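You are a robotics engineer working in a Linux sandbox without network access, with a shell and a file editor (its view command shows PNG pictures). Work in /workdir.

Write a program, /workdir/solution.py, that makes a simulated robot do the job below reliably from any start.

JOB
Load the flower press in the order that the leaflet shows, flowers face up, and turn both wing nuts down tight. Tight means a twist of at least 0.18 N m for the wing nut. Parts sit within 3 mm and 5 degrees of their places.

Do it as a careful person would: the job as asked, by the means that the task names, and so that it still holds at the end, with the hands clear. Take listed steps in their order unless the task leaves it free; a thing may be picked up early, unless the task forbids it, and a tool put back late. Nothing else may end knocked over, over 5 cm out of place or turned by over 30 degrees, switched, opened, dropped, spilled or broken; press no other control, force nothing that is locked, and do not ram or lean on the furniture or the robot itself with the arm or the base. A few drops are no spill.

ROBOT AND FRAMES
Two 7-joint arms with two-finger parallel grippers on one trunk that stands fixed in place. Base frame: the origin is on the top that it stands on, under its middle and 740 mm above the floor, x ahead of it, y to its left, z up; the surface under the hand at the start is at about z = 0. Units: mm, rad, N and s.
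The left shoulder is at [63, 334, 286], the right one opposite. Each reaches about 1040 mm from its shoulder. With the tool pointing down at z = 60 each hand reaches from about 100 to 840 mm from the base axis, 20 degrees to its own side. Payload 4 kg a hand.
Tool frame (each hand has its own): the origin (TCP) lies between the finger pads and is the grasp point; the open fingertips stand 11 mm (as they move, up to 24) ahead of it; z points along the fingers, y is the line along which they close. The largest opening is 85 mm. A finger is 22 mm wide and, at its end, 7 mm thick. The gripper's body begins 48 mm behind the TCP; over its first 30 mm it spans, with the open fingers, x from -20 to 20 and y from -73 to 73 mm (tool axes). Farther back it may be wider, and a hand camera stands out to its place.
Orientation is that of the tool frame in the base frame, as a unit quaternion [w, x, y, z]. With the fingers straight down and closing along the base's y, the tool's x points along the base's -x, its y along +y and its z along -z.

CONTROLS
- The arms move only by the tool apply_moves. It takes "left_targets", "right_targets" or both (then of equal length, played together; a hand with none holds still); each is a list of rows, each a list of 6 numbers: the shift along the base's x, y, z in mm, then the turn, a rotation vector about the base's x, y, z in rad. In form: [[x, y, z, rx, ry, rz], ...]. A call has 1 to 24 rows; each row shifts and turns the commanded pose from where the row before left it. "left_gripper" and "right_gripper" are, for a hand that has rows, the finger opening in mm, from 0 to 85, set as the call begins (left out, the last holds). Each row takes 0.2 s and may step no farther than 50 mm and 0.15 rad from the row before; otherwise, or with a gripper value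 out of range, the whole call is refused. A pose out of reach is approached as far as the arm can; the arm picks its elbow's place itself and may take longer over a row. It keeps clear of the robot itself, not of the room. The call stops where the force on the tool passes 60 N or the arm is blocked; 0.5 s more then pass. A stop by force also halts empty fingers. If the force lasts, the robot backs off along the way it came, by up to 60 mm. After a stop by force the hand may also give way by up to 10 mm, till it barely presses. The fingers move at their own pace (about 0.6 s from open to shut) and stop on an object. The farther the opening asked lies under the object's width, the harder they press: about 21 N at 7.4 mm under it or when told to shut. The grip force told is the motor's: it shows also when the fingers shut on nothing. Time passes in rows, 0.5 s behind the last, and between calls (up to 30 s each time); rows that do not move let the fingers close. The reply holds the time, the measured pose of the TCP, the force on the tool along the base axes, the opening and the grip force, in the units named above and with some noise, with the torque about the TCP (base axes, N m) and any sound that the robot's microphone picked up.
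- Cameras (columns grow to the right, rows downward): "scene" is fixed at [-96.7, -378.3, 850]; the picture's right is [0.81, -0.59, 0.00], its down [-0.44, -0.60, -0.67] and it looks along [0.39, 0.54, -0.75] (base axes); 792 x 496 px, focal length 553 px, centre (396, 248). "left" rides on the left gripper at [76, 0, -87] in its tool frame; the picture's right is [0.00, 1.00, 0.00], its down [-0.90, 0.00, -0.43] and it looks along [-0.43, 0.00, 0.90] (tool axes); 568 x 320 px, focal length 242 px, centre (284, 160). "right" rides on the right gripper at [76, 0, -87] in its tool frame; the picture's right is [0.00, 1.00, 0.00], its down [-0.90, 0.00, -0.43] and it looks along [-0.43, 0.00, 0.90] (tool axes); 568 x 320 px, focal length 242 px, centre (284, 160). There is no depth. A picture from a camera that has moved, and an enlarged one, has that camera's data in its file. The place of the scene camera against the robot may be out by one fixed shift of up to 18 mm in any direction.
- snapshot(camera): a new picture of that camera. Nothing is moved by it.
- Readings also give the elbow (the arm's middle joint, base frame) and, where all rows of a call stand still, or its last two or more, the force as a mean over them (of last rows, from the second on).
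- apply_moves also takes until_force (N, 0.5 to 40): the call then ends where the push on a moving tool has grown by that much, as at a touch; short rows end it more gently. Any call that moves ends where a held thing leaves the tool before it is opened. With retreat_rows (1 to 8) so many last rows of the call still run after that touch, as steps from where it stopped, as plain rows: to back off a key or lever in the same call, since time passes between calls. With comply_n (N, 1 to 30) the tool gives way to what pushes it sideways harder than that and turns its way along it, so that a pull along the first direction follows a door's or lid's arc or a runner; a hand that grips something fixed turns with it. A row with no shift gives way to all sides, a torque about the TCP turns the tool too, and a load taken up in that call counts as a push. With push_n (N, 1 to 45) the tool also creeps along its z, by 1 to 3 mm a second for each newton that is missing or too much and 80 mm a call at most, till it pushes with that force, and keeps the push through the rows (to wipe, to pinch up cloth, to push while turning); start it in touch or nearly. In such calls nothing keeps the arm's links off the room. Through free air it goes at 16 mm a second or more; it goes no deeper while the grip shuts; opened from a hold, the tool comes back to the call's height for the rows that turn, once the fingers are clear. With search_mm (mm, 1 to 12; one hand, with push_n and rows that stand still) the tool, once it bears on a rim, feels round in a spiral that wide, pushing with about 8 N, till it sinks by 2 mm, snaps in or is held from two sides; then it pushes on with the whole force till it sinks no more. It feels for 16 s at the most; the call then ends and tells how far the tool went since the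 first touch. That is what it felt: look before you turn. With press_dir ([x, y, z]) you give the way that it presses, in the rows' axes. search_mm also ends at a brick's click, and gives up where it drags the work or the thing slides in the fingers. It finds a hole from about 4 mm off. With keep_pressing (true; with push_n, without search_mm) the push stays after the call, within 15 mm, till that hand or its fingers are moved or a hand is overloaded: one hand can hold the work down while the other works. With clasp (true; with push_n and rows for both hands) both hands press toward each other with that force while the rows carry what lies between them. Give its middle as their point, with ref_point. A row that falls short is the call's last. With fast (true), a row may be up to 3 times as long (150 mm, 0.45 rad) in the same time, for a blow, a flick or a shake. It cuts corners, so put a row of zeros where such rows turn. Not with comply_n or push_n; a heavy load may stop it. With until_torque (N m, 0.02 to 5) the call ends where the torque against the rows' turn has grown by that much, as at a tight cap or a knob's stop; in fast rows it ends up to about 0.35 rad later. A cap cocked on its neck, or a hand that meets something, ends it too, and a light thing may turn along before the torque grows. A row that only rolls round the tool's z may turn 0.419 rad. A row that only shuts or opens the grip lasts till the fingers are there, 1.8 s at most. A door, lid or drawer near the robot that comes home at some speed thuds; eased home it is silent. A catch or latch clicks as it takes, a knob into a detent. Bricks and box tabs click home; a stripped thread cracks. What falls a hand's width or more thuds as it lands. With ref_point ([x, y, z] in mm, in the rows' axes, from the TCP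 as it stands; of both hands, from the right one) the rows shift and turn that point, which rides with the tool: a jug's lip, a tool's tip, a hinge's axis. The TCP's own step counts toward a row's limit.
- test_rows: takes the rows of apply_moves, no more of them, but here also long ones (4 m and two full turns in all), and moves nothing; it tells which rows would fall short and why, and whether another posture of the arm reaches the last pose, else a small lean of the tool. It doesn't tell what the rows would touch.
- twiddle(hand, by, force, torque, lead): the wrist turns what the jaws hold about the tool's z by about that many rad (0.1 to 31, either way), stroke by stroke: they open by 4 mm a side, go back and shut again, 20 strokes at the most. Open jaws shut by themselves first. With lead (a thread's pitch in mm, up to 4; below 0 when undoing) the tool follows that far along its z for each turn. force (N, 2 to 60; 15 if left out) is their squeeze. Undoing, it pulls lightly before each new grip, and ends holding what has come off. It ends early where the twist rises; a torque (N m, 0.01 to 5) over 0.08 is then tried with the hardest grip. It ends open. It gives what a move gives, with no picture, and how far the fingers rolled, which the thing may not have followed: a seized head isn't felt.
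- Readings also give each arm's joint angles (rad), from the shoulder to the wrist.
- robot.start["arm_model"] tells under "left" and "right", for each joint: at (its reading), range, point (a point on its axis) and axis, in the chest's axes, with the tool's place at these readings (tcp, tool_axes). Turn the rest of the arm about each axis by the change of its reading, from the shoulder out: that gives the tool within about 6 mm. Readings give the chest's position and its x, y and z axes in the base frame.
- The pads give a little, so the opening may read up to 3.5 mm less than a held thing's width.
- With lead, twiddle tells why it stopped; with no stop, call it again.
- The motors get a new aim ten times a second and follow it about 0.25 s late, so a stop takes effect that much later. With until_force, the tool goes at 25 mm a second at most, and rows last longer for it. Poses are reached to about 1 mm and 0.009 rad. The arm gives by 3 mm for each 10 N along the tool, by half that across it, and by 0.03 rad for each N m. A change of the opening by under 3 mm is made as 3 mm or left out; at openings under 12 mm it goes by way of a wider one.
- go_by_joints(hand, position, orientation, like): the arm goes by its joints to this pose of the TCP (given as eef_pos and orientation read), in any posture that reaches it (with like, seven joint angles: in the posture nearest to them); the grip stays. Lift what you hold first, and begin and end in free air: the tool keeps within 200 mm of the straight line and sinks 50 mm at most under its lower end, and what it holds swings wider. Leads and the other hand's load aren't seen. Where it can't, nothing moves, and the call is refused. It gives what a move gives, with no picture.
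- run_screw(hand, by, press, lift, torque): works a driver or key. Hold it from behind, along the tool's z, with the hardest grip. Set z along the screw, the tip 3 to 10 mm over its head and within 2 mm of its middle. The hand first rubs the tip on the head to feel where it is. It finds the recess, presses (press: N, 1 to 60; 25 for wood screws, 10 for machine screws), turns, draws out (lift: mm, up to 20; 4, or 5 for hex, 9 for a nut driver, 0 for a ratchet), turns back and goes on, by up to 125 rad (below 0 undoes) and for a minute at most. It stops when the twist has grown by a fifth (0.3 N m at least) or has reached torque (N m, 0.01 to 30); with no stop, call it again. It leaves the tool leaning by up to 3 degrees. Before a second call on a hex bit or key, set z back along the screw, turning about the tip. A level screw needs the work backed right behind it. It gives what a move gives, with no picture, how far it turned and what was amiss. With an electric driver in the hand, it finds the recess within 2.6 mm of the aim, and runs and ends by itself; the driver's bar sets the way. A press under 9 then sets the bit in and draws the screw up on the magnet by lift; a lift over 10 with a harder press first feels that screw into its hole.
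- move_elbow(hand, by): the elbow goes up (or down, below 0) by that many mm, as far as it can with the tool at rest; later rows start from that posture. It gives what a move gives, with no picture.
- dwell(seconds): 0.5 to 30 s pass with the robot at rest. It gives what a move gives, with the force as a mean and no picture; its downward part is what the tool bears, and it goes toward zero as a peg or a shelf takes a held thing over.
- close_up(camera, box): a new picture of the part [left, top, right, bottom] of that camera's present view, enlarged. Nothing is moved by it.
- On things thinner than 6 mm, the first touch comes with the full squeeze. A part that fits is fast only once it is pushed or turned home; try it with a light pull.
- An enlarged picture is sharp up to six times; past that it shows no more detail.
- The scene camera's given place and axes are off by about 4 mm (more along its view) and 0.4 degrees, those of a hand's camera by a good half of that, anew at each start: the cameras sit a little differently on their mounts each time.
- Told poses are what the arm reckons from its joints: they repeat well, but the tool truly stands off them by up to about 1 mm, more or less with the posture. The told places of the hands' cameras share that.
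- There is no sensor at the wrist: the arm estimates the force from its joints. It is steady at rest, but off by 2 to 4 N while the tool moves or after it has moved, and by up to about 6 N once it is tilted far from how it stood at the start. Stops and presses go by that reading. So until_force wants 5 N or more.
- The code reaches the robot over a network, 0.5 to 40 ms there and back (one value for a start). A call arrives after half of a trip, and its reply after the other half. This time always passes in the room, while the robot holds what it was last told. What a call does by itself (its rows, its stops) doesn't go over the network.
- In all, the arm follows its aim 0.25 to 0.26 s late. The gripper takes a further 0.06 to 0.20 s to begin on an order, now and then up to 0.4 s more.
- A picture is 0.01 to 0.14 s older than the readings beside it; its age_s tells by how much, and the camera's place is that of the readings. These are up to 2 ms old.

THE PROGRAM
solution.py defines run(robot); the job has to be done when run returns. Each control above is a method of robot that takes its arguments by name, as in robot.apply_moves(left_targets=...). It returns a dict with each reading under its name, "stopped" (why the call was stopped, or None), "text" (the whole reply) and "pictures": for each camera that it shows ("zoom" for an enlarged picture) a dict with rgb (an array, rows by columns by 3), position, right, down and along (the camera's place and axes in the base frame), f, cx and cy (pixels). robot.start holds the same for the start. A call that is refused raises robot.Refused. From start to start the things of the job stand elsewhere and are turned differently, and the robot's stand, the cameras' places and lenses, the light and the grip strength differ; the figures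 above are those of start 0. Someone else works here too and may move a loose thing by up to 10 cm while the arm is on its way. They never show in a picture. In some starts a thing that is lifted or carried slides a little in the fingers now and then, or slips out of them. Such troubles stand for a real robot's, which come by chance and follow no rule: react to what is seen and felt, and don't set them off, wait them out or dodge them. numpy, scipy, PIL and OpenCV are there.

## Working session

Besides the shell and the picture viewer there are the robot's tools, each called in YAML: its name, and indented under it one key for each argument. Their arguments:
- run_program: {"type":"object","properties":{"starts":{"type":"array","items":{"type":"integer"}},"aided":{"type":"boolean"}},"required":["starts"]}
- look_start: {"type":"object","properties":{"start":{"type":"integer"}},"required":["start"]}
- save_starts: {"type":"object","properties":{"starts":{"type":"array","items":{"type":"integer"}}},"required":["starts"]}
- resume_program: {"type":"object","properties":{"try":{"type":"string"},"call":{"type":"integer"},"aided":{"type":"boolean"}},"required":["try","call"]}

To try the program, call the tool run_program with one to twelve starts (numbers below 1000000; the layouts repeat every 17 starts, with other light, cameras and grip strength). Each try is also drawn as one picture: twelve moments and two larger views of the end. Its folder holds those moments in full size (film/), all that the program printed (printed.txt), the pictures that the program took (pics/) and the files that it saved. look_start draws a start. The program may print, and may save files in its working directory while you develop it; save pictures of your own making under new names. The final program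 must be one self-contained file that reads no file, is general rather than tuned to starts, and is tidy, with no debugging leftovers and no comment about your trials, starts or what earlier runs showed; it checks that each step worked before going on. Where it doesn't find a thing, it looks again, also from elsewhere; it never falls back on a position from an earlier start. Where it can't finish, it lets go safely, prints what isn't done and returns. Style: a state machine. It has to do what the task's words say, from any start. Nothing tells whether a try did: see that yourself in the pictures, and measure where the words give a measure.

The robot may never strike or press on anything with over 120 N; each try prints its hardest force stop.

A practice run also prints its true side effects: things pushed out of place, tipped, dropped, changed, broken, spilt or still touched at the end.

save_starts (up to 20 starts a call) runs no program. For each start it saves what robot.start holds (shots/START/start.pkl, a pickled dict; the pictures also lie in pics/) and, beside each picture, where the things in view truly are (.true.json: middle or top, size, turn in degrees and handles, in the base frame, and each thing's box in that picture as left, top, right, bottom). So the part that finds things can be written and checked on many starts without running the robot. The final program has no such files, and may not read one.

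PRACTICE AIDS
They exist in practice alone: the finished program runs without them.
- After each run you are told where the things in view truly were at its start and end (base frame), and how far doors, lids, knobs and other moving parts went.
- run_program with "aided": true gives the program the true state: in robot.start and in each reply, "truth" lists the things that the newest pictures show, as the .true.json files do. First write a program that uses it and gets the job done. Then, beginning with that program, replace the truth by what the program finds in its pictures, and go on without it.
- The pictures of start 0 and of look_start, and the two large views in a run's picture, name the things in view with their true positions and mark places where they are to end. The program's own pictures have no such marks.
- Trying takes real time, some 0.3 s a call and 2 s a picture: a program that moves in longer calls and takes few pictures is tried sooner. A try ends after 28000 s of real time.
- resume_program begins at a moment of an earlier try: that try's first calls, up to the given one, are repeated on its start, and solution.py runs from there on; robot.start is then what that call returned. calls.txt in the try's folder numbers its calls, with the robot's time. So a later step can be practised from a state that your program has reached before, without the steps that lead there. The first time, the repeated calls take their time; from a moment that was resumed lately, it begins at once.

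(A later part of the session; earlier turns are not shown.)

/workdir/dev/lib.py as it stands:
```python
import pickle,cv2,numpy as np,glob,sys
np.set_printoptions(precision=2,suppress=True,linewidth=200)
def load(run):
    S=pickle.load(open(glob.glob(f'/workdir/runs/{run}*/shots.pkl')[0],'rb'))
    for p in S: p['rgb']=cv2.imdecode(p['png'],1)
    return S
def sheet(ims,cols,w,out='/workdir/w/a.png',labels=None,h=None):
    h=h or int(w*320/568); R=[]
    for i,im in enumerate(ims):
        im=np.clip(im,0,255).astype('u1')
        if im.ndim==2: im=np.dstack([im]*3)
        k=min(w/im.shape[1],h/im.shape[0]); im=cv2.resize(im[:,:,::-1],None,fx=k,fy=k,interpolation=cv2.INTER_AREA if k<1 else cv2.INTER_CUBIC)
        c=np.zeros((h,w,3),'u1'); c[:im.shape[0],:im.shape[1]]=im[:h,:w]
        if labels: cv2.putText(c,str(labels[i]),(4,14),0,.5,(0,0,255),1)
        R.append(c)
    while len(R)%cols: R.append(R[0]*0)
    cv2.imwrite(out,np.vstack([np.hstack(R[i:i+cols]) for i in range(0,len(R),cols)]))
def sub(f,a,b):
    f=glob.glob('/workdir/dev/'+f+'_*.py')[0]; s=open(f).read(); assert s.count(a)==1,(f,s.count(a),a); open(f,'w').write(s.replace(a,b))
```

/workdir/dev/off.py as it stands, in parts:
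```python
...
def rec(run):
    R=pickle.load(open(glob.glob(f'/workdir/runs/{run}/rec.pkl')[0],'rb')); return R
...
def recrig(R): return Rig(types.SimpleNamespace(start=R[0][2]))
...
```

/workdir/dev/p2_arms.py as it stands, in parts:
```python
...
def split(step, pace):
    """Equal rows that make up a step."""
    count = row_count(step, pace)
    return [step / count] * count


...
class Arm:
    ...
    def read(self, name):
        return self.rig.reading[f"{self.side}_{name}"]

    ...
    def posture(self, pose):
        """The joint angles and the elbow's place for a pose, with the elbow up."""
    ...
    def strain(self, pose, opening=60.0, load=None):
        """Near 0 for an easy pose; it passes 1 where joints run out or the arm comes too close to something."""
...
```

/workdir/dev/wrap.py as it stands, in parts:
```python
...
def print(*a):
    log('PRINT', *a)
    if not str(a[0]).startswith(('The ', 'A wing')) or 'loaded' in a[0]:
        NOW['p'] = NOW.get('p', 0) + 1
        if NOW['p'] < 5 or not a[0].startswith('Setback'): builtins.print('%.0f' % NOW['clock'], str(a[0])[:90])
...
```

run_program:
  starts: [115,116,117,118,119,120,121,122,123,124,125,126]

```text
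start 115: the program ran to its end; ended at 913 s after 716 calls; force stops 0; side effects: none; picture: runs/025_start115/film.png
truly, at the start (base frame, mm): press base middle [341.0, 76.0, 30.0], turned -79.0 degrees; vent card middle [252.0, -214.0, 14.0], turned -85.0 degrees; violet blotter middle [229.0, 381.0, 14.0], turned -90.0 degrees; felt pad middle [405.0, 382.0, 14.0], turned -90.0 degrees; daisy blotter middle [165.0, -221.0, 14.0], turned -85.0 degrees; vent card middle [317.0, 382.0, 14.0], turned -90.0 degrees; top board middle [350.0, -303.0, 26.0], turned -78.0 degrees; wing nut middle [185.0, 222.0, 11.0], turned -6.0 degrees; wing nut middle [125.0, 79.0, 11.0], turned 40.0 degrees; flower press leaflet middle [615.0, 129.0, 133.0], turned -79.0 degrees; slatted rest middle [252.0, -214.0, 6.0], turned -85.0 degrees; slatted rest middle [317.0, 382.0, 6.0], turned -90.0 degrees
truly, at the end (base frame, mm): press base middle [342.0, 76.0, 30.0], turned -79.0 degrees; violet blotter middle [343.0, 76.0, 22.0], turned -79.0 degrees; felt pad middle [342.0, 77.0, 26.0], turned 100.0 degrees; daisy blotter middle [343.0, 77.0, 30.0], turned -79.0 degrees; vent card middle [343.0, 75.0, 18.0], turned -79.0 degrees; top board middle [343.0, 76.0, 53.0], turned -79.0 degrees; wing nut middle [401.0, 100.0, 11.0], turned -147.0 degrees; wing nut middle [444.0, -97.0, 11.0], turned -60.0 degrees; teal letter middle [136.0, 657.0, 42.0], turned -83.0 degrees; wooden bird middle [295.0, 729.0, 22.0], turned -67.0 degrees
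180 Setback: the violet blotter does not show its face
224 Setback: the right hand stopped in row 5 (right hand): the held thing left the tool
301 Setback: the right hand stopped in row 7 (right hand): the arm was blocked (upper arm on s
577 Setback: dropped on purpose
913 Not done: a wing nut is not tight; a wing nut is not tight.

start 116: the program ran to its end; ended at 994 s after 686 calls; force stops 0; side effects: pressed on wall right with the arm or base; picture: runs/025_start116/film.png
truly, at the start (base frame, mm): press base middle [341.0, 146.0, 30.0], turned -79.0 degrees; vent card middle [308.0, -157.0, 14.0], turned -72.0 degrees; violet blotter middle [195.0, 423.0, 14.0], turned -72.0 degrees; felt pad middle [362.0, 477.0, 14.0], turned -72.0 degrees; daisy blotter middle [224.0, -184.0, 14.0], turned -72.0 degrees; vent card middle [278.0, 450.0, 14.0], turned -72.0 degrees; top board middle [379.0, -155.0, 29.0], turned 107.0 degrees; wing nut middle [173.0, 74.0, 11.0], turned 40.0 degrees; wing nut middle [238.0, 32.0, 11.0], turned -95.0 degrees; flower press leaflet middle [615.0, 199.0, 133.0], turned -79.0 degrees; slatted rest middle [308.0, -157.0, 6.0], turned -72.0 degrees; slatted rest middle [278.0, 450.0, 6.0], turned -72.0 degrees
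truly, at the end (base frame, mm): press base middle [342.0, 146.0, 30.0], turned -79.0 degrees; vent card middle [308.0, -157.0, 14.0], turned -72.0 degrees; violet blotter middle [689.0, -178.0, 2.0], turned -60.0 degrees; felt pad middle [362.0, 477.0, 14.0], turned -72.0 degrees; daisy blotter middle [224.0, -184.0, 14.0], turned -72.0 degrees; vent card middle [343.0, 147.0, 18.0], turned -79.0 degrees; top board middle [379.0, -155.0, 29.0], turned 107.0 degrees; wing nut middle [173.0, 74.0, 11.0], turned 40.0 degrees; wing nut middle [238.0, 32.0, 11.0], turned -95.0 degrees
204 Setback: the violet blotter does not show its face
268 Setback: the right hand stopped in row 6 (right hand): the arm was blocked (upper arm on s
329 Setback: the right hand stopped in row 7 (right hand): the arm was blocked (upper arm on s
378 Setback: the right hand stopped in row 7 (right hand): the arm was blocked (upper arm on s
969 Giving up: 'recover' keeps failing.
994 Not done: the violet blotter is not in the press; the felt pad is not in the press; the da

start 117: the program ran to its end; ended at 1046 s after 832 calls; force stops 0; side effects: none; picture: runs/025_start117/film.png
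truly, at the start (base frame, mm): press base middle [124.0, 59.0, 30.0], turned -41.0 degrees; vent card middle [372.0, -157.0, 14.0], turned -101.0 degrees; violet blotter middle [214.0, 379.0, 14.0], turned -57.0 degrees; felt pad middle [362.0, 474.0, 14.0], turned -57.0 degrees; daisy blotter middle [286.0, -142.0, 14.0], turned -100.0 degrees; vent card middle [288.0, 426.0, 14.0], turned -57.0 degrees; top board middle [449.0, -168.0, 29.0], turned 67.0 degrees; wing nut middle [204.0, 125.0, 11.0], turned 107.0 degrees; wing nut middle [264.0, 60.0, 11.0], turned -39.0 degrees; slatted rest middle [373.0, -158.0, 6.0], turned -100.0 degrees; flower press leaflet middle [615.0, 200.0, 133.0], turned -79.0 degrees; slatted rest middle [288.0, 426.0, 6.0], turned -57.0 degrees
truly, at the end (base frame, mm): press base middle [123.0, 57.0, 30.0], turned -42.0 degrees; vent card middle [124.0, 57.0, 18.0], turned 138.0 degrees; violet blotter middle [123.0, 56.0, 22.0], turned -42.0 degrees; felt pad middle [123.0, 56.0, 26.0], turned -42.0 degrees; daisy blotter middle [123.0, 56.0, 30.0], turned 138.0 degrees; vent card middle [124.0, 57.0, 34.0], turned -42.0 degrees; top board middle [122.0, 58.0, 53.0], turned 138.0 degrees; wing nut middle [286.0, 34.0, 11.0], turned 0.0 degrees; wing nut middle [221.0, 303.0, 11.0], turned -129.0 degrees
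348 Setback: the left hand has no way there: it found no way there; nothing moved
435 Setback: the left hand has no way there: it found no way there; nothing moved
664 Setback: dropped on purpose
706 Setback: dropped on purpose
1046 Not done: a wing nut is not tight; a wing nut is not tight.

start 118: the program ran to its end; ended at 976 s after 744 calls; force stops 0; side effects: none; picture: runs/025_start118/film.png
truly, at the start (base frame, mm): press base middle [333.0, 142.0, 30.0], turned -84.0 degrees; vent card middle [425.0, -119.0, 14.0], turned -76.0 degrees; violet blotter middle [223.0, 433.0, 14.0], turned -86.0 degrees; felt pad middle [398.0, 445.0, 14.0], turned -86.0 degrees; daisy blotter middle [340.0, -141.0, 14.0], turned -76.0 degrees; vent card middle [311.0, 439.0, 14.0], turned -86.0 degrees; top board middle [558.0, -115.0, 28.0], turned -37.0 degrees; wing nut middle [192.0, -44.0, 11.0], turned -172.0 degrees; wing nut middle [147.0, 133.0, 11.0], turned 38.0 degrees; slatted rest middle [425.0, -119.0, 6.0], turned -76.0 degrees; flower press leaflet middle [615.0, 200.0, 133.0], turned -79.0 degrees; slatted rest middle [311.0, 439.0, 6.0], turned -86.0 degrees
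truly, at the end (base frame, mm): press base middle [333.0, 141.0, 30.0], turned -84.0 degrees; vent card middle [333.0, 141.0, 18.0], turned -84.0 degrees; violet blotter middle [334.0, 142.0, 22.0], turned 96.0 degrees; felt pad middle [333.0, 142.0, 26.0], turned 96.0 degrees; daisy blotter middle [334.0, 141.0, 30.0], turned 96.0 degrees; vent card middle [334.0, 142.0, 34.0], turned -84.0 degrees; top board middle [333.0, 141.0, 53.0], turned 96.0 degrees; wing nut middle [393.0, 149.0, 11.0], turned 149.0 degrees; wing nut middle [204.0, -49.0, 11.0], turned -119.0 degrees
191 Setback: the violet blotter does not show its face
246 Setback: the right hand stopped in row 4 (right hand): the held thing left the tool
559 Setback: dropped on purpose
600 Setback: dropped on purpose
976 Not done: a wing nut is not tight; a wing nut is not tight.

start 119: the program ran to its end; ended at 1640 s after 1204 calls; force stops 0; side effects: pressed on wall right with the arm or base; picture: runs/025_start119/film.png
truly, at the start (base frame, mm): press base middle [193.0, 173.0, 30.0], turned 134.0 degrees; vent card middle [383.0, -129.0, 14.0], turned -67.0 degrees; violet blotter middle [176.0, 389.0, 14.0], turned -58.0 degrees; felt pad middle [324.0, 484.0, 14.0], turned -58.0 degrees; daisy blotter middle [302.0, -163.0, 14.0], turned -67.0 degrees; vent card middle [250.0, 437.0, 14.0], turned -58.0 degrees; top board middle [476.0, -197.0, 26.0], turned -87.0 degrees; wing nut middle [128.0, 93.0, 11.0], turned -70.0 degrees; wing nut middle [249.0, 1.0, 11.0], turned -30.0 degrees; flower press leaflet middle [607.0, 185.0, 133.0], turned -83.0 degrees; slatted rest middle [383.0, -129.0, 6.0], turned -67.0 degrees; slatted rest middle [250.0,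 437.0, 6.0], turned -58.0 degrees
truly, at the end (base frame, mm): press base middle [192.0, 173.0, 30.0], turned 134.0 degrees; vent card middle [192.0, 174.0, 18.0], turned -46.0 degrees; violet blotter middle [193.0, 173.0, 22.0], turned -46.0 degrees; felt pad middle [192.0, 173.0, 26.0], turned -46.0 degrees; daisy blotter middle [193.0, 172.0, 30.0], turned 134.0 degrees; top board middle [193.0, 173.0, 53.0], turned -46.0 degrees; wing nut middle [189.0, 95.0, 11.0], turned 87.0 degrees; wing nut middle [351.0, 210.0, 11.0], turned -30.0 degrees
283 Setback: the right hand stopped in row 5 (right hand): the arm was blocked (upper arm on s
370 Setback: the right hand stopped in row 5 (right hand): the arm was blocked (upper arm on s
462 Setback: the right hand stopped in row 5 (right hand): the arm was blocked (upper arm on s
543 Setback: the right hand stopped in row 5 (right hand): the arm was blocked (upper arm on s
1640 Not done: a wing nut is not tight; a wing nut is not tight.

start 120: the program ran to its end; ended at 832 s after 657 calls; force stops 0; side effects: none; picture: runs/025_start120/film.png
truly, at the start (base frame, mm): press base middle [341.0, 76.0, 30.0], turned -79.0 degrees; vent card middle [428.0, -190.0, 14.0], turned -82.0 degrees; violet blotter middle [231.0, 371.0, 14.0], turned -78.0 degrees; felt pad middle [403.0, 407.0, 14.0], turned -78.0 degrees; daisy blotter middle [341.0, -202.0, 14.0], turned -82.0 degrees; vent card middle [317.0, 389.0, 14.0], turned -78.0 degrees; top board middle [565.0, -227.0, 28.0], turned -62.0 degrees; wing nut middle [178.0, 150.0, 11.0], turned 164.0 degrees; wing nut middle [277.0, -60.0, 11.0], turned -40.0 degrees; flower press leaflet middle [615.0, 129.0, 133.0], turned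 -79.0 degrees; slatted rest middle [317.0, 389.0, 6.0], turned -78.0 degrees; slatted rest middle [428.0, -190.0, 6.0], turned -82.0 degrees
truly, at the end (base frame, mm): press base middle [341.0, 76.0, 30.0], turned -79.0 degrees; vent card middle [341.0, 75.0, 18.0], turned -79.0 degrees; felt pad middle [340.0, 75.0, 26.0], turned 101.0 degrees; top board middle [341.0, 76.0, 53.0], turned -79.0 degrees; wing nut middle [245.0, 92.0, 11.0], turned 31.0 degrees; wing nut middle [396.0, 112.0, 11.0], turned -31.0 degrees; teal letter middle [136.0, 657.0, 42.0], turned -83.0 degrees; wooden bird middle [295.0, 729.0, 22.0], turned -67.0 degrees
288 Setback: the daisy blotter does not show its face
488 Setback: dropped on purpose
523 Setback: dropped on purpose
560 Setback: dropped on purpose
832 Not done: a wing nut is not tight; a wing nut is not tight.

start 121: the program ran to its end; ended at 914 s after 740 calls; force stops 0; side effects: none; picture: runs/025_start121/film.png
truly, at the start (base frame, mm): press base middle [341.0, 146.0, 30.0], turned -79.0 degrees; vent card middle [424.0, -114.0, 14.0], turned -84.0 degrees; violet blotter middle [186.0, 400.0, 14.0], turned -62.0 degrees; felt pad middle [341.0, 484.0, 14.0], turned -62.0 degrees; daisy blotter middle [336.0, -123.0, 14.0], turned -84.0 degrees; vent card middle [264.0, 442.0, 14.0], turned -62.0 degrees; top board middle [560.0, -105.0, 25.0], turned 130.0 degrees; wing nut middle [182.0, 83.0, 11.0], turned 151.0 degrees; wing nut middle [214.0, -16.0, 11.0], turned 72.0 degrees; slatted rest middle [424.0, -114.0, 6.0], turned -84.0 degrees; flower press leaflet middle [615.0, 199.0, 133.0], turned -79.0 degrees; slatted rest middle [264.0, 442.0, 6.0], turned -62.0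 degrees
truly, at the end (base frame, mm): press base middle [342.0, 146.0, 30.0], turned -79.0 degrees; vent card middle [343.0, 146.0, 18.0], turned 101.0 degrees; daisy blotter middle [341.0, 146.0, 30.0], turned -79.0 degrees; top board middle [343.0, 146.0, 53.0], turned 101.0 degrees; wing nut middle [143.0, 250.0, 6.0], turned -56.0 degrees; wing nut middle [186.0, 46.0, 11.0], turned 29.0 degrees
278 Setback: the right hand stopped in row 7 (right hand): the arm was blocked (upper arm on s
477 Setback: dropped on purpose
526 Setback: dropped on purpose
573 Setback: dropped on purpose
914 Not done: a wing nut is not tight; a wing nut is not tight.

start 122: the program ran to its end; ended at 1126 s after 861 calls; force stops 0; side effects: none; picture: runs/025_start122/film.png
truly, at the start (base frame, mm): press base middle [328.0, 64.0, 30.0], turned -85.0 degrees; vent card middle [445.0, -205.0, 14.0], turned -93.0 degrees; violet blotter middle [220.0, 375.0, 14.0], turned -85.0 degrees; felt pad middle [396.0, 390.0, 14.0], turned -85.0 degrees; daisy blotter middle [357.0, -199.0, 14.0], turned -93.0 degrees; vent card middle [308.0, 382.0, 14.0], turned -85.0 degrees; top board middle [536.0, -300.0, 26.0], turned 58.0 degrees; wing nut middle [143.0, 146.0, 11.0], turned 176.0 degrees; wing nut middle [125.0, -65.0, 11.0], turned -105.0 degrees; flower press leaflet middle [615.0, 129.0, 133.0], turned -79.0 degrees; slatted rest middle [445.0, -205.0, 6.0], turned -93.0 degrees; slatted rest middle [308.0, 382.0, 6.0], turned -85.0 degrees
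truly, at the end (base frame, mm): press base middle [328.0, 63.0, 30.0], turned -85.0 degrees; vent card middle [328.0, 63.0, 18.0], turned 96.0 degrees; violet blotter middle [329.0, 63.0, 22.0], turned 95.0 degrees; felt pad middle [329.0, 64.0, 26.0], turned 95.0 degrees; daisy blotter middle [329.0, 63.0, 30.0], turned 95.0 degrees; vent card middle [329.0, 64.0, 34.0], turned -85.0 degrees; top board middle [329.0, 64.0, 53.0], turned 95.0 degrees; wing nut middle [263.0, 119.0, 11.0], turned 78.0 degrees; wing nut middle [168.0, -25.0, 11.0], turned -119.0 degrees; wooden bird middle [295.0, 729.0, 22.0], turned -67.0 degrees
199 Setback: the violet blotter does not show its face
249 Setback: the right hand stopped in row 5 (right hand): the held thing left the tool
311 Setback: the left hand stopped in row 6 (left hand): the held thing left the tool
659 Setback: dropped on purpose
1126 Not done: a wing nut is not tight; a wing nut is not tight.

start 123: the program ran to its end; ended at 885 s after 693 calls; force stops 0; side effects: none; picture: runs/025_start123/film.png
truly, at the start (base frame, mm): press base middle [377.0, -30.0, 30.0], turned -79.0 degrees; vent card middle [423.0, -334.0, 14.0], turned -60.0 degrees; violet blotter middle [178.0, 197.0, 14.0], turned -60.0 degrees; felt pad middle [331.0, 284.0, 14.0], turned -60.0 degrees; daisy blotter middle [347.0, -378.0, 14.0], turned -60.0 degrees; vent card middle [254.0, 240.0, 14.0], turned -60.0 degrees; top board middle [475.0, -272.0, 29.0], turned 134.0 degrees; wing nut middle [230.0, -144.0, 11.0], turned 113.0 degrees; wing nut middle [296.0, -221.0, 11.0], turned 47.0 degrees; flower press leaflet middle [650.0, 23.0, 133.0], turned -79.0 degrees; slatted rest middle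 [423.0, -334.0, 6.0], turned -60.0 degrees
truly, at the end (base frame, mm): press base middle [377.0, -31.0, 30.0], turned -79.0 degrees; vent card middle [377.0, -31.0, 18.0], turned -79.0 degrees; violet blotter middle [377.0, -31.0, 22.0], turned -79.0 degrees; felt pad middle [376.0, -32.0, 26.0], turned -79.0 degrees; top board middle [377.0, -31.0, 53.0], turned 101.0 degrees; wing nut middle [505.0, -86.0, 11.0], turned 30.0 degrees; wing nut middle [432.0, 3.0, 11.0], turned 23.0 degrees; pink letter middle [235.0, 645.0, 42.0], turned -73.0 degrees; teal letter middle [172.0, 551.0, 42.0], turned -83.0 degrees; wooden bird middle [331.0, 623.0, 22.0], turned -67.0 degrees; purple letter middle [145.0, 638.0, 42.0], turned -76.0 degrees
227 Setback: the daisy blotter does not show its face
444 Setback: dropped on purpose
486 Setback: dropped on purpose
648 Setback: dropped on purpose
885 Not done: a wing nut is not tight; a wing nut is not tight.

start 124: the program ran to its end; ended at 1039 s after 798 calls; force stops 1, the hardest at 70 N; side effects: none; picture: runs/025_start124/film.png
truly, at the start (base frame, mm): press base middle [323.0, 128.0, 30.0], turned -81.0 degrees; vent card middle [401.0, -136.0, 14.0], turned -84.0 degrees; violet blotter middle [198.0, 458.0, 14.0], turned -91.0 degrees; felt pad middle [374.0, 453.0, 14.0], turned -91.0 degrees; daisy blotter middle [313.0, -145.0, 14.0], turned -84.0 degrees; vent card middle [286.0, 455.0, 14.0], turned -91.0 degrees; top board middle [541.0, -203.0, 27.0], turned 110.0 degrees; wing nut middle [184.0, 194.0, 11.0], turned -169.0 degrees; wing nut middle [172.0, 102.0, 11.0], turned 116.0 degrees; slatted rest middle [401.0, -136.0, 6.0], turned -84.0 degrees; flower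 press leaflet middle [615.0, 200.0, 133.0], turned -79.0 degrees; slatted rest middle [286.0, 455.0, 6.0], turned -91.0 degrees
truly, at the end (base frame, mm): press base middle [329.0, 125.0, 30.0], turned -84.0 degrees; vent card middle [330.0, 125.0, 18.0], turned 96.0 degrees; violet blotter middle [330.0, 125.0, 22.0], turned 96.0 degrees; felt pad middle [330.0, 125.0, 26.0], turned -84.0 degrees; daisy blotter middle [330.0, 125.0, 30.0], turned 96.0 degrees; vent card middle [330.0, 125.0, 34.0], turned -85.0 degrees; top board middle [329.0, 124.0, 53.0], turned 96.0 degrees; wing nut middle [236.0, -42.0, 11.0], turned -180.0 degrees; wing nut middle [272.0, 362.0, 11.0], turned 92.0 degrees; slatted rest middle [286.0, 455.0, 6.0], turned -91.0 degrees
253 Setback: the left hand has no way there: it found no way there; nothing moved
567 Setback: dropped on purpose
604 Setback: dropped on purpose
681 Setback: dropped on purpose
1038 Not done: a wing nut is not tight; a wing nut is not tight.

start 125: the program ran to its end; ended at 846 s after 642 calls; force stops 0; side effects: none; picture: runs/025_start125/film.png
truly, at the start (base frame, mm): press base middle [341.0, 76.0, 30.0], turned -79.0 degrees; vent card middle [255.0, -182.0, 14.0], turned -79.0 degrees; violet blotter middle [247.0, 374.0, 14.0], turned -80.0 degrees; felt pad middle [421.0, 405.0, 14.0], turned -80.0 degrees; daisy blotter middle [169.0, -199.0, 14.0], turned -79.0 degrees; vent card middle [334.0, 389.0, 14.0], turned -80.0 degrees; top board middle [350.0, -239.0, 27.0], turned 99.0 degrees; wing nut middle [177.0, 121.0, 11.0], turned -67.0 degrees; wing nut middle [202.0, -9.0, 11.0], turned 82.0 degrees; flower press leaflet middle [615.0, 129.0,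 133.0], turned -79.0 degrees; slatted rest middle [334.0, 389.0, 6.0], turned -80.0 degrees; slatted rest middle [255.0, -182.0, 6.0], turned -79.0 degrees
truly, at the end (base frame, mm): press base middle [341.0, 77.0, 30.0], turned -79.0 degrees; vent card middle [341.0, 77.0, 34.0], turned -80.0 degrees; violet blotter middle [341.0, 77.0, 22.0], turned -79.0 degrees; felt pad middle [341.0, 78.0, 26.0], turned -79.0 degrees; daisy blotter middle [342.0, 78.0, 30.0], turned -80.0 degrees; vent card middle [342.0, 78.0, 18.0], turned -79.0 degrees; top board middle [342.0, 77.0, 53.0], turned 100.0 degrees; wing nut middle [238.0, 327.0, 23.0], turned -43.0 degrees; wing nut middle [386.0, 120.0, 11.0], turned -51.0 degrees; wooden bird middle [295.0, 729.0, 22.0], turned -67.0 degrees
177 Setback: the violet blotter does not show its face
234 Setback: the right hand stopped in row 7 (right hand): the arm was blocked (upper arm on s
253 Setback: the right hand stopped in row 7 (right hand): the held thing left the tool
542 Setback: dropped on purpose
839 Giving up: 'survey' keeps failing.
846 Not done: a wing nut is not tight; a wing nut is not tight.

start 126: the program ran to its end; ended at 1495 s after 1096 calls; force stops 0; side effects: none; picture: runs/025_start126/film.png
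truly, at the start (base frame, mm): press base middle [341.0, 76.0, 30.0], turned -79.0 degrees; vent card middle [355.0, -239.0, 14.0], turned -76.0 degrees; violet blotter middle [259.0, 350.0, 14.0], turned -66.0 degrees; felt pad middle [420.0, 422.0, 14.0], turned -66.0 degrees; daisy blotter middle [269.0, -260.0, 14.0], turned -76.0 degrees; vent card middle [339.0, 386.0, 14.0], turned -66.0 degrees; top board middle [479.0, -209.0, 29.0], turned -33.0 degrees; wing nut middle [182.0, 152.0, 11.0], turned 27.0 degrees; wing nut middle [211.0, -46.0, 11.0], turned 123.0 degrees; flower press leaflet middle [615.0, 129.0, 133.0], turned -79.0 degrees; slatted rest middle [355.0, -239.0, 6.0], turned -76.0 degrees; slatted rest middle [339.0, 386.0, 6.0], turned -66.0 degrees
truly, at the end (base frame, mm): press base middle [342.0, 69.0, 30.0], turned -78.0 degrees; vent card middle [343.0, 70.0, 18.0], turned 102.0 degrees; violet blotter middle [343.0, 69.0, 22.0], turned -78.0 degrees; felt pad middle [342.0, 70.0, 26.0], turned 102.0 degrees; daisy blotter middle [342.0, 69.0, 30.0], turned -78.0 degrees; top board middle [343.0, 68.0, 53.0], turned -78.0 degrees; wing nut middle [320.0, 95.0, 58.0], turned 45.0 degrees; wing nut middle [576.0, -105.0, 11.0], turned -58.0 degrees; teal letter middle [136.0, 657.0, 42.0], turned -83.0 degrees; slatted rest middle [355.0, -238.0, 6.0], turned -76.0 degrees; wooden bird middle [295.0, 729.0, 22.0], turned -67.0 degrees
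285 Setback: the daisy blotter does not show its face
348 Setback: the daisy blotter does not lie well in the fingers
407 Setback: the right hand has no way there: it found no way there; nothing moved
414 Setback: the right hand has no way there: it found no way there; nothing moved
1496 Not done: a wing nut is not tight; a wing nut is not tight.
```

```bash
cd /workdir; for r in 115 116 117 118 119 120 121 122 123 124 125 126; do echo == $r; awk '/FLIP/{f=1} /blotter is in the press/{if(f)exit} f' runs/025_start$r/log.txt | grep -E 'FLIP|Setback|handover|STATE (turn_over|put_back|drag)|spot' | sed -e 's/PRINT Setback: //; s/stopped in row . (.* hand)://' | cut -c1-135 | head -14; done
```

```text
== 115
 111  136 FLIP
 111  136 STATE turn_over
 125  161 handover -11.74 0.77
 137  180 the violet blotter does not show its face
 137  180 STATE put_back
 138  181 spot [ 465.88 -152.11   11.89] -1.05 0.14
 167  220 STATE turn_over
 169  224 the right hand  the held thing left the tool
 193  246 STATE turn_over
 208  272 handover -0.74 0.95
 225  301 the right hand  the arm was blocked (upper arm on something outside)
 225  301 STATE put_back
 238  338 spot [211.16 -27.07  12.61] 2.62 0.17
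== 116
 110  141 FLIP
 110  141 STATE turn_over
 125  164 handover -8.15 1.14
 148  204 the violet blotter does not show its face
 148  204 STATE put_back
 149  205 spot [ 530.39 -166.19   10.1 ] -1.05 0.23
 183  260 STATE turn_over
 187  268 the right hand  the arm was blocked (upper arm on something outside)
 187  268 STATE put_back
 187  268 spot [ 646.04 -285.67   19.64] 0.52 0.01
 216  322 STATE turn_over
 220  329 the right hand  the arm was blocked (upper arm on something outside)
 220  329 STATE put_back
 220  329 spot [ 544.84 -109.27   19.72] 2.62 0.01
== 117
 130  164 FLIP
 130  164 STATE turn_over
 144  186 handover -19.37 1.44
 152  200 STATE put_back
 152  200 spot [443.91  54.5   12.4 ] -1.57 0.12
 186  248 STATE turn_over
 199  273 handover -1.37 1.43
 273  348 the left hand has no way there: it found no way there; nothing moved
 273  348 STATE put_back
 273  348 spot [ 580.92 -221.95   10.79] -2.10 0.18
== 118
 104  127 FLIP
 104  127 STATE turn_over
 119  151 handover -8.06 1.11
 143  191 the violet blotter does not show its face
 143  191 STATE put_back
 144  193 spot [215.18  77.02  14.88] 0.00 0.39
 176  246 the right hand  the held thing left the tool
 205  283 STATE turn_over
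 219  307 handover 12.06 1.33
== 119
 116  147 FLIP
 116  147 STATE turn_over
 129  171 handover -33.69 0.79
 137  183 STATE put_back
 137  183 spot [408.34  94.52  13.53] -2.09 0.10
 185  255 STATE turn_over
 200  283 the right hand  the arm was blocked (upper arm on something outside)
 200  283 STATE put_back
 205  295 spot [487.57 499.59  19.42] -2.09 0.05
 237  344 STATE turn_over
 253  370 the right hand  the arm was blocked (upper arm on something outside)
 253  370 STATE put_back
 258  380 spot [382.13  53.01  19.44] -2.62 0.01
 295  432 STATE turn_over
== 120
 200  241 FLIP
 200  241 STATE turn_over
 216  269 handover -4.64 0.67
 229  288 the daisy blotter does not show its face
 229  288 STATE put_back
 230  289 spot [174.26 -81.35  12.62] -1.57 0.12
 265  339 STATE turn_over
 277  360 handover -0.88 1.02
== 121
 240  268 FLIP
 240  268 STATE turn_over
 245  278 the right hand  the arm was blocked (upper arm on something outside)
 245  278 STATE put_back
 245  278 spot [ 336.23 -118.31   29.81] -1.47 0.06
== 122
 121  153 FLIP
 121  153 STATE turn_over
 138  179 handover -5.05 0.71
 151  199 the violet blotter does not show its face
 151  199 STATE put_back
 152  200 spot [ 225.69 -101.83   12.68] -1.05 0.12
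 181  242 STATE turn_over
 185  249 the right hand  the held thing left the tool
 223  303 STATE turn_over
 227  311 the left hand  the held thing left the tool
 268  370 STATE turn_over
 281  393 handover 12.19 1.02
== 123
 173  188 FLIP
 173  188 STATE turn_over
 184  207 handover -5.18 1.33
 197  227 the daisy blotter does not show its face
 197  227 STATE put_back
 198  228 spot [218.05 -33.98  12.18] -2.09 0.15
 227  270 STATE turn_over
 243  302 handover -0.64 0.89
== 124
 119  142 FLIP
 119  142 STATE turn_over
 137  176 handover -10.53 0.59
 188  253 the left hand has no way there: it found no way there; nothing moved
 188  253 STATE put_back
 188  253 spot [164.84 -71.71  17.25] -2.10 0.04
 237  330 STATE turn_over
 256  363 handover -2.05 1.08
== 125
 108  134 FLIP
 108  134 STATE turn_over
 121  157 handover -5.21 1.22
 134  177 the violet blotter does not show its face
 134  177 STATE put_back
 135  178 spot [ 500.97 -175.74   11.55] -1.05 0.15
 165  225 STATE turn_over
 170  234 the right hand  the arm was blocked (upper arm on something outside)
 170  234 STATE put_back
 170  234 spot [ 639.04 -255.09   19.83] 2.09 0.01
 174  253 the right hand  the held thing left the tool
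 216  319 STATE turn_over
 231  345 handover -4.58 1.03
== 126
 207  234 FLIP
 207  234 STATE turn_over
 219  262 handover -7.16 0.78
 233  285 the daisy blotter does not show its face
 233  285 STATE put_back
 234  286 spot [ 521.65 -369.82   11.48] 0.53 0.15
 267  330 STATE turn_over
 277  348 the daisy blotter does not lie well in the fingers
 277  348 STATE put_back
 277  348 spot [ 665.63 -216.2    19.66] 2.62 0.02
 316  400 STATE turn_over
 322  407 the right hand has no way there: it found no way there; nothing moved
 322  407 STATE put_back
 322  407 spot [ 562.44 -368.34   19.34] 0.00 0.01
```

```bash
cd /workdir && cat > w/c1.py <<'E'
exec(open('/workdir/dev/off.py').read())
def show(run,a,b):
    R=rec(run); rig=recrig(R); print('==',run)
    for n in range(a,b+1):
        name,k,r=R[n]
        if isinstance(r,str): print(n,name,k.get('hand'),np.round(k.get('position',0)),r); continue
        if name in('snapshot','close_up'): continue
        rig.reading=r; side=k.get('hand') or ('left' if 'left_targets' in k else 'right'); arm=rig.arms[side]
        rows=np.array(k.get(side+'_targets',[[0]*6])); p=arm.pose
        print(n,name[:6],side[0],len(rows),p[:3,3].round(),'z',p[:3,2].round(1),'q',np.array(arm.read('joint angles')).round(1),'elb',np.round(arm.read('elbow')),'plan',arm.posture(p)[1].round(),'op',arm.opening,'st %.1f'%arm.strain(p),(r['stopped'] or '')[17:70],[l[-70:] for l in r['text'].split('\n') if 'out of reach' in l])
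for s in sys.argv[1:]:
    r,a,b=s.split(','); show(r,int(a),int(b))
E
python3 w/c1.py 025_start115,111,137 025_start115,166,170 025_start115,208,226 025_start116,183,187 025_start121,240,245
```

```text
== 025_start115
112 apply_ r 3 [230. 376. 205.] z [-0.   0.2 -1. ] q [ 1.3  1.   0.2  0.6 -0.2  1.4  0.3] elb [144.  16. 511.] plan [151.  14. 511.] op 54.0 st 0.4  []
113 apply_ r 7 [420. 282. 259.] z [-0.   0.6 -0.8] q [ 0.7  0.7 -0.2  1.3 -0.5  0.7  1.1] elb [ 255. -157.  616.] plan [ 231. -136.  618.] op 54.0 st 0.0  []
114 apply_ r 7 [455. 122. 312.] z [-0.   0.9 -0.4] q [-0.2  0.7 -0.9  1.8 -1.2  0.5  2.2] elb [ 333. -396.  599.] plan [ 255. -250.  650.] op 54.0 st 0.8  []
115 move_e r 1 [455. 122. 311.] z [-0.   0.9 -0.4] q [ 0.1  0.6 -0.4  1.8 -1.5  0.9  2.3] elb [ 280. -304.  644.] plan [ 255. -249.  650.] op 54.0 st 0.8  ['right hand out of reach, approached as far as the arm can: row 1']
116 move_e r 1 [455. 122. 311.] z [-0.   0.9 -0.4] q [ 0.3  0.5 -0.1  1.9 -1.6  1.   2.3] elb [ 262. -265.  649.] plan [ 255. -249.  650.] op 54.0 st 0.8  ['right hand out of reach, approached as far as the arm can: row 1']
117 apply_ r 5 [400.   0. 349.] z [ 0.  1. -0.] q [-0.   0.6 -0.1  2.2 -1.6  1.5  2.8] elb [ 284. -337.  642.] plan [ 284. -316.  642.] op 54.0 st 1.4  []
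119 apply_ l 7 [374. 645. 421.] z [ 0.2  0.3 -0.9] q [-0.1  0.   0.6  1.6  0.1  1.2 -0.3] elb [ 70. 338. 706.] plan [ 70. 338. 706.] op 74.5 st 0.0  []
120 apply_ l 7 [559. 565. 402.] z [ 0.7  0.2 -0.7] q [-0.2  0.1  0.4  1.8 -0.5  0.6  0.7] elb [ 92. 341. 705.] plan [ 87. 348. 705.] op 74.5 st 0.0  []
121 apply_ l 7 [623. 331. 383.] z [ 0.8 -0.5 -0.4] q [-0.5  0.2 -0.1  2.  -1.7  0.8  2.2] elb [146. 386. 694.] plan [152. 372. 694.] op 74.5 st 1.0  []
122 apply_ l 7 [490. 135. 365.] z [ 0.3 -1.   0. ] q [-0.5  0.6 -0.3  2.2 -1.6  1.4  2.7] elb [259. 449. 637.] plan [275. 394. 642.] op 74.5 st 1.2  []
123 move_e l 1 [490. 135. 364.] z [ 0.3 -1.   0. ] q [-0.3  0.6 -0.   2.2 -1.6  1.6  2.7] elb [271. 407. 641.] plan [276. 394. 642.] op 74.5 st 1.2  ['left hand out of reach, approached as far as the arm can: row 1']
124 apply_ l 3 [401. 106. 357.] z [-0.  -1.   0.2] q [-0.3  0.7 -0.2  2.2 -1.4  1.7  2.9] elb [326. 430. 596.] plan [335. 393. 598.] op 74.5 st 1.4  []
125 apply_ l 8 [400.  35. 373.] z [-0.  -1.   0.2] q [-0.2  0.7 -0.2  2.2 -1.6  1.6  2.9] elb [326. 389. 607.] plan [326. 336. 612.] op 74.5 st 1.7  []
126 apply_ l 1 [400.  35. 372.] z [-0.  -1.   0.2] q [-0.2  0.7 -0.2  2.2 -1.6  1.6  2.9] elb [326. 389. 607.] plan [327. 336. 611.] op 53.6 st 1.7  []
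127 apply_ r 1 [400.   0. 349.] z [0. 1. 0.] q [-0.   0.6 -0.1  2.2 -1.6  1.5  2.8] elb [ 287. -338.  640.] plan [ 285. -316.  641.] op 66.9 st 1.4  []
128 apply_ r 4 [400. -70. 349.] z [0. 1. 0.] q [-0.2  0.6 -0.   2.2 -1.4  1.6  2.8] elb [ 283. -373.  640.] plan [ 283. -363.  641.] op 66.9 st 1.5  []
129 apply_ r 7 [ 596. -124.  434.] z [ 0.7  0.7 -0.4] q [ 0.   0.1  0.   2.  -1.6  0.7  1.9] elb [ 117. -333.  703.] plan [ 117. -329.  703.] op 85.1 st 0.8  []
130 apply_ r 7 [ 597. -280.  473.] z [ 0.7 -0.  -0.7] q [ 0.3 -0.   0.1  1.7  0.3  0.7 -0.4] elb [  60. -336.  707.] plan [  59. -330.  707.] op 85.1 st 0.0  []
131 apply_ r 7 [ 435. -330.  478.] z [ 0.3 -0.3 -0.9] q [ 0.4 -0.   0.   1.4  0.4  1.5 -1.1] elb [  50. -339.  706.] plan [  48. -334.  706.] op 85.1 st 0.0  []
132 apply_ r 5 [ 331. -261.  450.] z [ 0.  -0.2 -1. ] q [ 0.4 -0.  -0.1  1.5  0.2  1.8 -1.8] elb [  46. -342.  706.] plan [  44. -338.  706.] op 85.1 st 0.0  []
134 apply_ l 7 [472. -23. 240.] z [ 0.1 -0.8 -0.6] q [ 0.2  0.5 -0.1  1.9 -1.3  0.9  2.2] elb [249. 292. 660.] plan [244. 278. 661.] op 53.6 st 0.3  []
135 apply_ l 7 [457.  70. 107.] z [-0. -0. -1.] q [ 0.8  0.6  0.4  1.7 -0.4  0.8  1.1] elb [232. 148. 624.] plan [263. 203. 632.] op 53.6 st 0.0  []
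136 move_e l 1 [457.  69. 107.] z [-0. -0. -1.] q [ 0.7  0.6  0.2  1.7 -0.2  0.8  1. ] elb [250. 181. 631.] plan [263. 203. 632.] op 53.6 st 0.0  ['left hand out of reach, approached as far as the arm can: row 1']
== 025_start115
166 apply_ r 5 [ 452. -129.  108.] z [ 0.  0. -1.] q [ 0.4  0.6 -0.1  1.8  0.1  0.8 -1.6] elb [ 267. -246.  643.] plan [ 257. -229.  644.] op 54.0 st 0.0  []
168 apply_ r 3 [ 452. -128.  206.] z [ 0.  0. -1.] q [ 0.4  0.4 -0.1  1.7  0.1  1.1 -1.6] elb [ 219. -271.  671.] plan [ 209. -253.  672.] op 54.0 st 0.0  []
169 apply_ r 7 [ 518. -210.  275.] z [ 0.2 -0.2 -1. ] q [ 0.3  0.3 -0.1  1.6  0.3  1.1 -1.2] elb [ 187. -294.  685.] plan [ 180. -278.  686.] op 0.0 st 0.0 (right hand): the held thing left the tool; the comma []
170 apply_ r 2 [ 518. -210.  275.] z [ 0.2 -0.2 -1. ] q [ 0.3  0.3 -0.1  1.6  0.3  1.1 -1.2] elb [ 187. -294.  685.] plan [ 180. -278.  686.] op 0.0 st 0.0  []
== 025_start115
208 apply_ l 8 [401.  28. 380.] z [-0. -1.  0.] q [-0.2  0.5 -0.2  2.2 -1.5  1.5  2.7] elb [263. 369. 653.] plan [264. 335. 654.] op 74.5 st 1.0  []
209 apply_ l 1 [401.  29. 380.] z [-0. -1.  0.] q [-0.2  0.5 -0.2  2.2 -1.5  1.5  2.7] elb [263. 369. 653.] plan [263. 335. 655.] op 54.0 st 1.0  []
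210 apply_ r 1 [400.  -0. 350.] z [-0.  1.  0.] q [-0.   0.6 -0.1  2.2  1.5 -1.5 -0.4] elb [ 285. -342.  641.] plan [ 284. -317.  642.] op 66.9 st 1.3  []
211 apply_ r 4 [400. -69. 351.] z [-0.  1.  0.] q [-0.2  0.6 -0.   2.2  1.7 -1.6 -0.4] elb [ 281. -373.  642.] plan [ 283. -362.  641.] op 66.9 st 1.4  []
212 apply_ r 7 [ 597. -122.  435.] z [ 0.7  0.7 -0.4] q [ 0.   0.1  0.   1.9  1.5 -0.7 -1.2] elb [ 119. -334.  702.] plan [ 119. -329.  702.] op 84.7 st 0.8  []
213 apply_ r 7 [ 599. -277.  474.] z [ 0.7 -0.  -0.7] q [ 1.4  0.6  2.1  1.7  2.1 -1.1 -2.5] elb [117. -91. 628.] plan [  62. -329.  707.] op 84.7 st 0.0  []
214 move_e r 1 [ 599. -277.  474.] z [ 0.7 -0.  -0.7] q [ 1.7  0.2  1.9  1.7  2.8 -0.7 -2.9] elb [  58. -228.  694.] plan [  62. -329.  707.] op 84.7 st 0.0  ['right hand out of reach, approached as far as the arm can: row 1']
215 move_e r 1 [ 599. -277.  474.] z [ 0.7 -0.  -0.7] q [ 1.7  0.2  1.9  1.7  2.8 -0.7 -2.9] elb [  58. -227.  694.] plan [  62. -329.  707.] op 84.7 st 0.0  ['right hand out of reach, approached as far as the arm can: row 1']
216 apply_ r 7 [ 436. -329.  477.] z [ 0.3 -0.3 -0.9] q [ 1.2  0.9  2.4  1.5  2.4 -1.8 -3.1] elb [195. -34. 553.] plan [  51. -333.  707.] op 84.7 st 0.0  []
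217 move_e r 1 [ 436. -329.  477.] z [ 0.3 -0.3 -0.9] q [ 1.2  0.9  2.4  1.5  2.4 -1.8 -3.1] elb [195. -35. 554.] plan [  51. -333.  707.] op 84.7 st 0.0  ['right hand out of reach, approached as far as the arm can: row 1']
218 move_e r 1 [ 436. -329.  477.] z [ 0.3 -0.3 -0.9] q [ 1.2  0.9  2.4  1.5  2.4 -1.8 -3.1] elb [195. -35. 554.] plan [  51. -333.  707.] op 84.7 st 0.0  ['right hand out of reach, approached as far as the arm can: row 1']
219 apply_ r 5 [ 396. -316.  473.] z [ 0.2 -0.3 -0.9] q [ 1.1  1.   2.6  1.4  2.4 -2.  -3.1] elb [238. -32. 524.] plan [  48. -335.  706.] op 84.7 st 0.0  [', 7 at its end (1 is at the shoulder); short by 11.0 mm and 0.052 rad)']
220 move_e r 1 [ 396. -316.  473.] z [ 0.2 -0.3 -0.9] q [ 1.1  1.   2.6  1.4  2.4 -2.  -3.1] elb [238. -32. 525.] plan [  48. -335.  706.] op 84.7 st 0.0  ['right hand out of reach, approached as far as the arm can: row 1']
221 move_e r 1 [ 396. -316.  473.] z [ 0.2 -0.3 -0.9] q [ 1.1  1.   2.6  1.4  2.4 -2.  -3.1] elb [238. -32. 524.] plan [  47. -335.  706.] op 84.7 st 0.0  ['right hand out of reach, approached as far as the arm can: row 1']
222 apply_ r 10 [ 612. -258.  471.] z [ 0.8  0.1 -0.6] q [ 1.2  0.8  2.2  1.7  1.7 -1.4 -2.2] elb [183. -47. 573.] plan [  66. -329.  707.] op 84.7 st 0.0  []
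223 move_e r 1 [ 613. -258.  471.] z [ 0.8  0.1 -0.6] q [ 1.7  0.2  1.8  1.7  2.7 -0.6 -2.8] elb [  63. -241.  697.] plan [  66. -329.  707.] op 84.7 st 0.0  ['right hand out of reach, approached as far as the arm can: row 1']
224 move_e r 1 [ 613. -258.  471.] z [ 0.8  0.1 -0.6] q [ 1.8  0.1  1.8  1.7  2.8 -0.6 -2.9] elb [  62. -270.  703.] plan [  66. -329.  707.] op 84.7 st 0.0  ['right hand out of reach, approached as far as the arm can: row 1']
225 apply_ r 7 [ 594. -119.  432.] z [ 0.7  0.7 -0.4] q [ 2.  -0.6  1.5  2.   2.7 -0.1 -2.1] elb [ 168. -522.  645.] plan [ 117. -328.  703.] op 84.7 st 0.8 (right hand): the arm was blocked (upper arm on somet []
226 move_e r 1 [ 594. -119.  432.] z [ 0.7  0.7 -0.4] q [ 2.3 -0.2  2.2  2.   1.6 -0.6 -1.2] elb [ 121. -378.  700.] plan [ 118. -329.  703.] op 84.7 st 0.8  ['right hand out of reach, approached as far as the arm can: row 1']
== 025_start116
184 apply_ r 3 [ 520. -149.  208.] z [-0.  0. -1.] q [ 0.5  0.5  0.2  1.5 -0.1  1.1 -1.3] elb [ 248. -233.  650.] plan [ 255. -253.  651.] op 54.0 st 0.0  []
185 apply_ r 7 [ 614. -244.  303.] z [ 0.4 -0.1 -0.9] q [ 0.4  0.4  0.2  1.5  0.2  0.9 -0.7] elb [ 204. -275.  677.] plan [ 207. -286.  677.] op 54.0 st 0.0  []
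186 apply_ r 7 [ 679. -164.  353.] z [ 0.7  0.3 -0.7] q [-0.   0.3 -0.3  1.7 -0.   0.3  0.2] elb [ 190. -339.  686.] plan [ 181. -305.  688.] op 54.0 st 0.1  []
187 apply_ r 7 [630. -59. 390.] z [ 0.7  0.6 -0.5] q [-0.5  0.5 -1.1  1.8 -0.1  0.1  0.7] elb [ 211. -429.  666.] plan [ 163. -305.  693.] op 54.0 st 0.6 (right hand): the arm was blocked (upper arm on somet []
== 025_start121
241 apply_ r 3 [ 337. -119.  206.] z [ 0.  -0.2 -1. ] q [ 1.   0.3  0.3  1.9  0.1  1.1 -2.3] elb [ 134. -229.  687.] plan [ 147. -242.  688.] op 54.1 st 0.0  []
242 apply_ r 7 [ 444. -209.  347.] z [ 0.3 -0.3 -0.9] q [ 0.9  0.2  0.3  1.7  0.4  1.3 -1.6] elb [ 110. -280.  701.] plan [ 115. -288.  701.] op 54.1 st 0.0  []
243 apply_ r 7 [ 573. -212.  421.] z [ 0.6 -0.2 -0.8] q [ 0.7  0.1  0.3  1.6  0.6  1.  -1. ] elb [ 105. -297.  703.] plan [ 108. -302.  703.] op 54.1 st 0.0  []
244 apply_ r 7 [ 642. -133.  455.] z [ 0.8  0.2 -0.6] q [ 0.5  0.1  0.1  1.7  0.2  0.4 -0.3] elb [ 110. -310.  703.] plan [ 110. -310.  703.] op 54.1 st 0.1  []
245 apply_ r 7 [599. -29. 457.] z [ 0.7  0.7 -0.3] q [-0.7  0.4 -1.3  1.8 -0.3 -0.   0.8] elb [ 188. -448.  669.] plan [ 122. -312.  702.] op 54.1 st 1.0 (right hand): the arm was blocked (upper arm on somet []
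```

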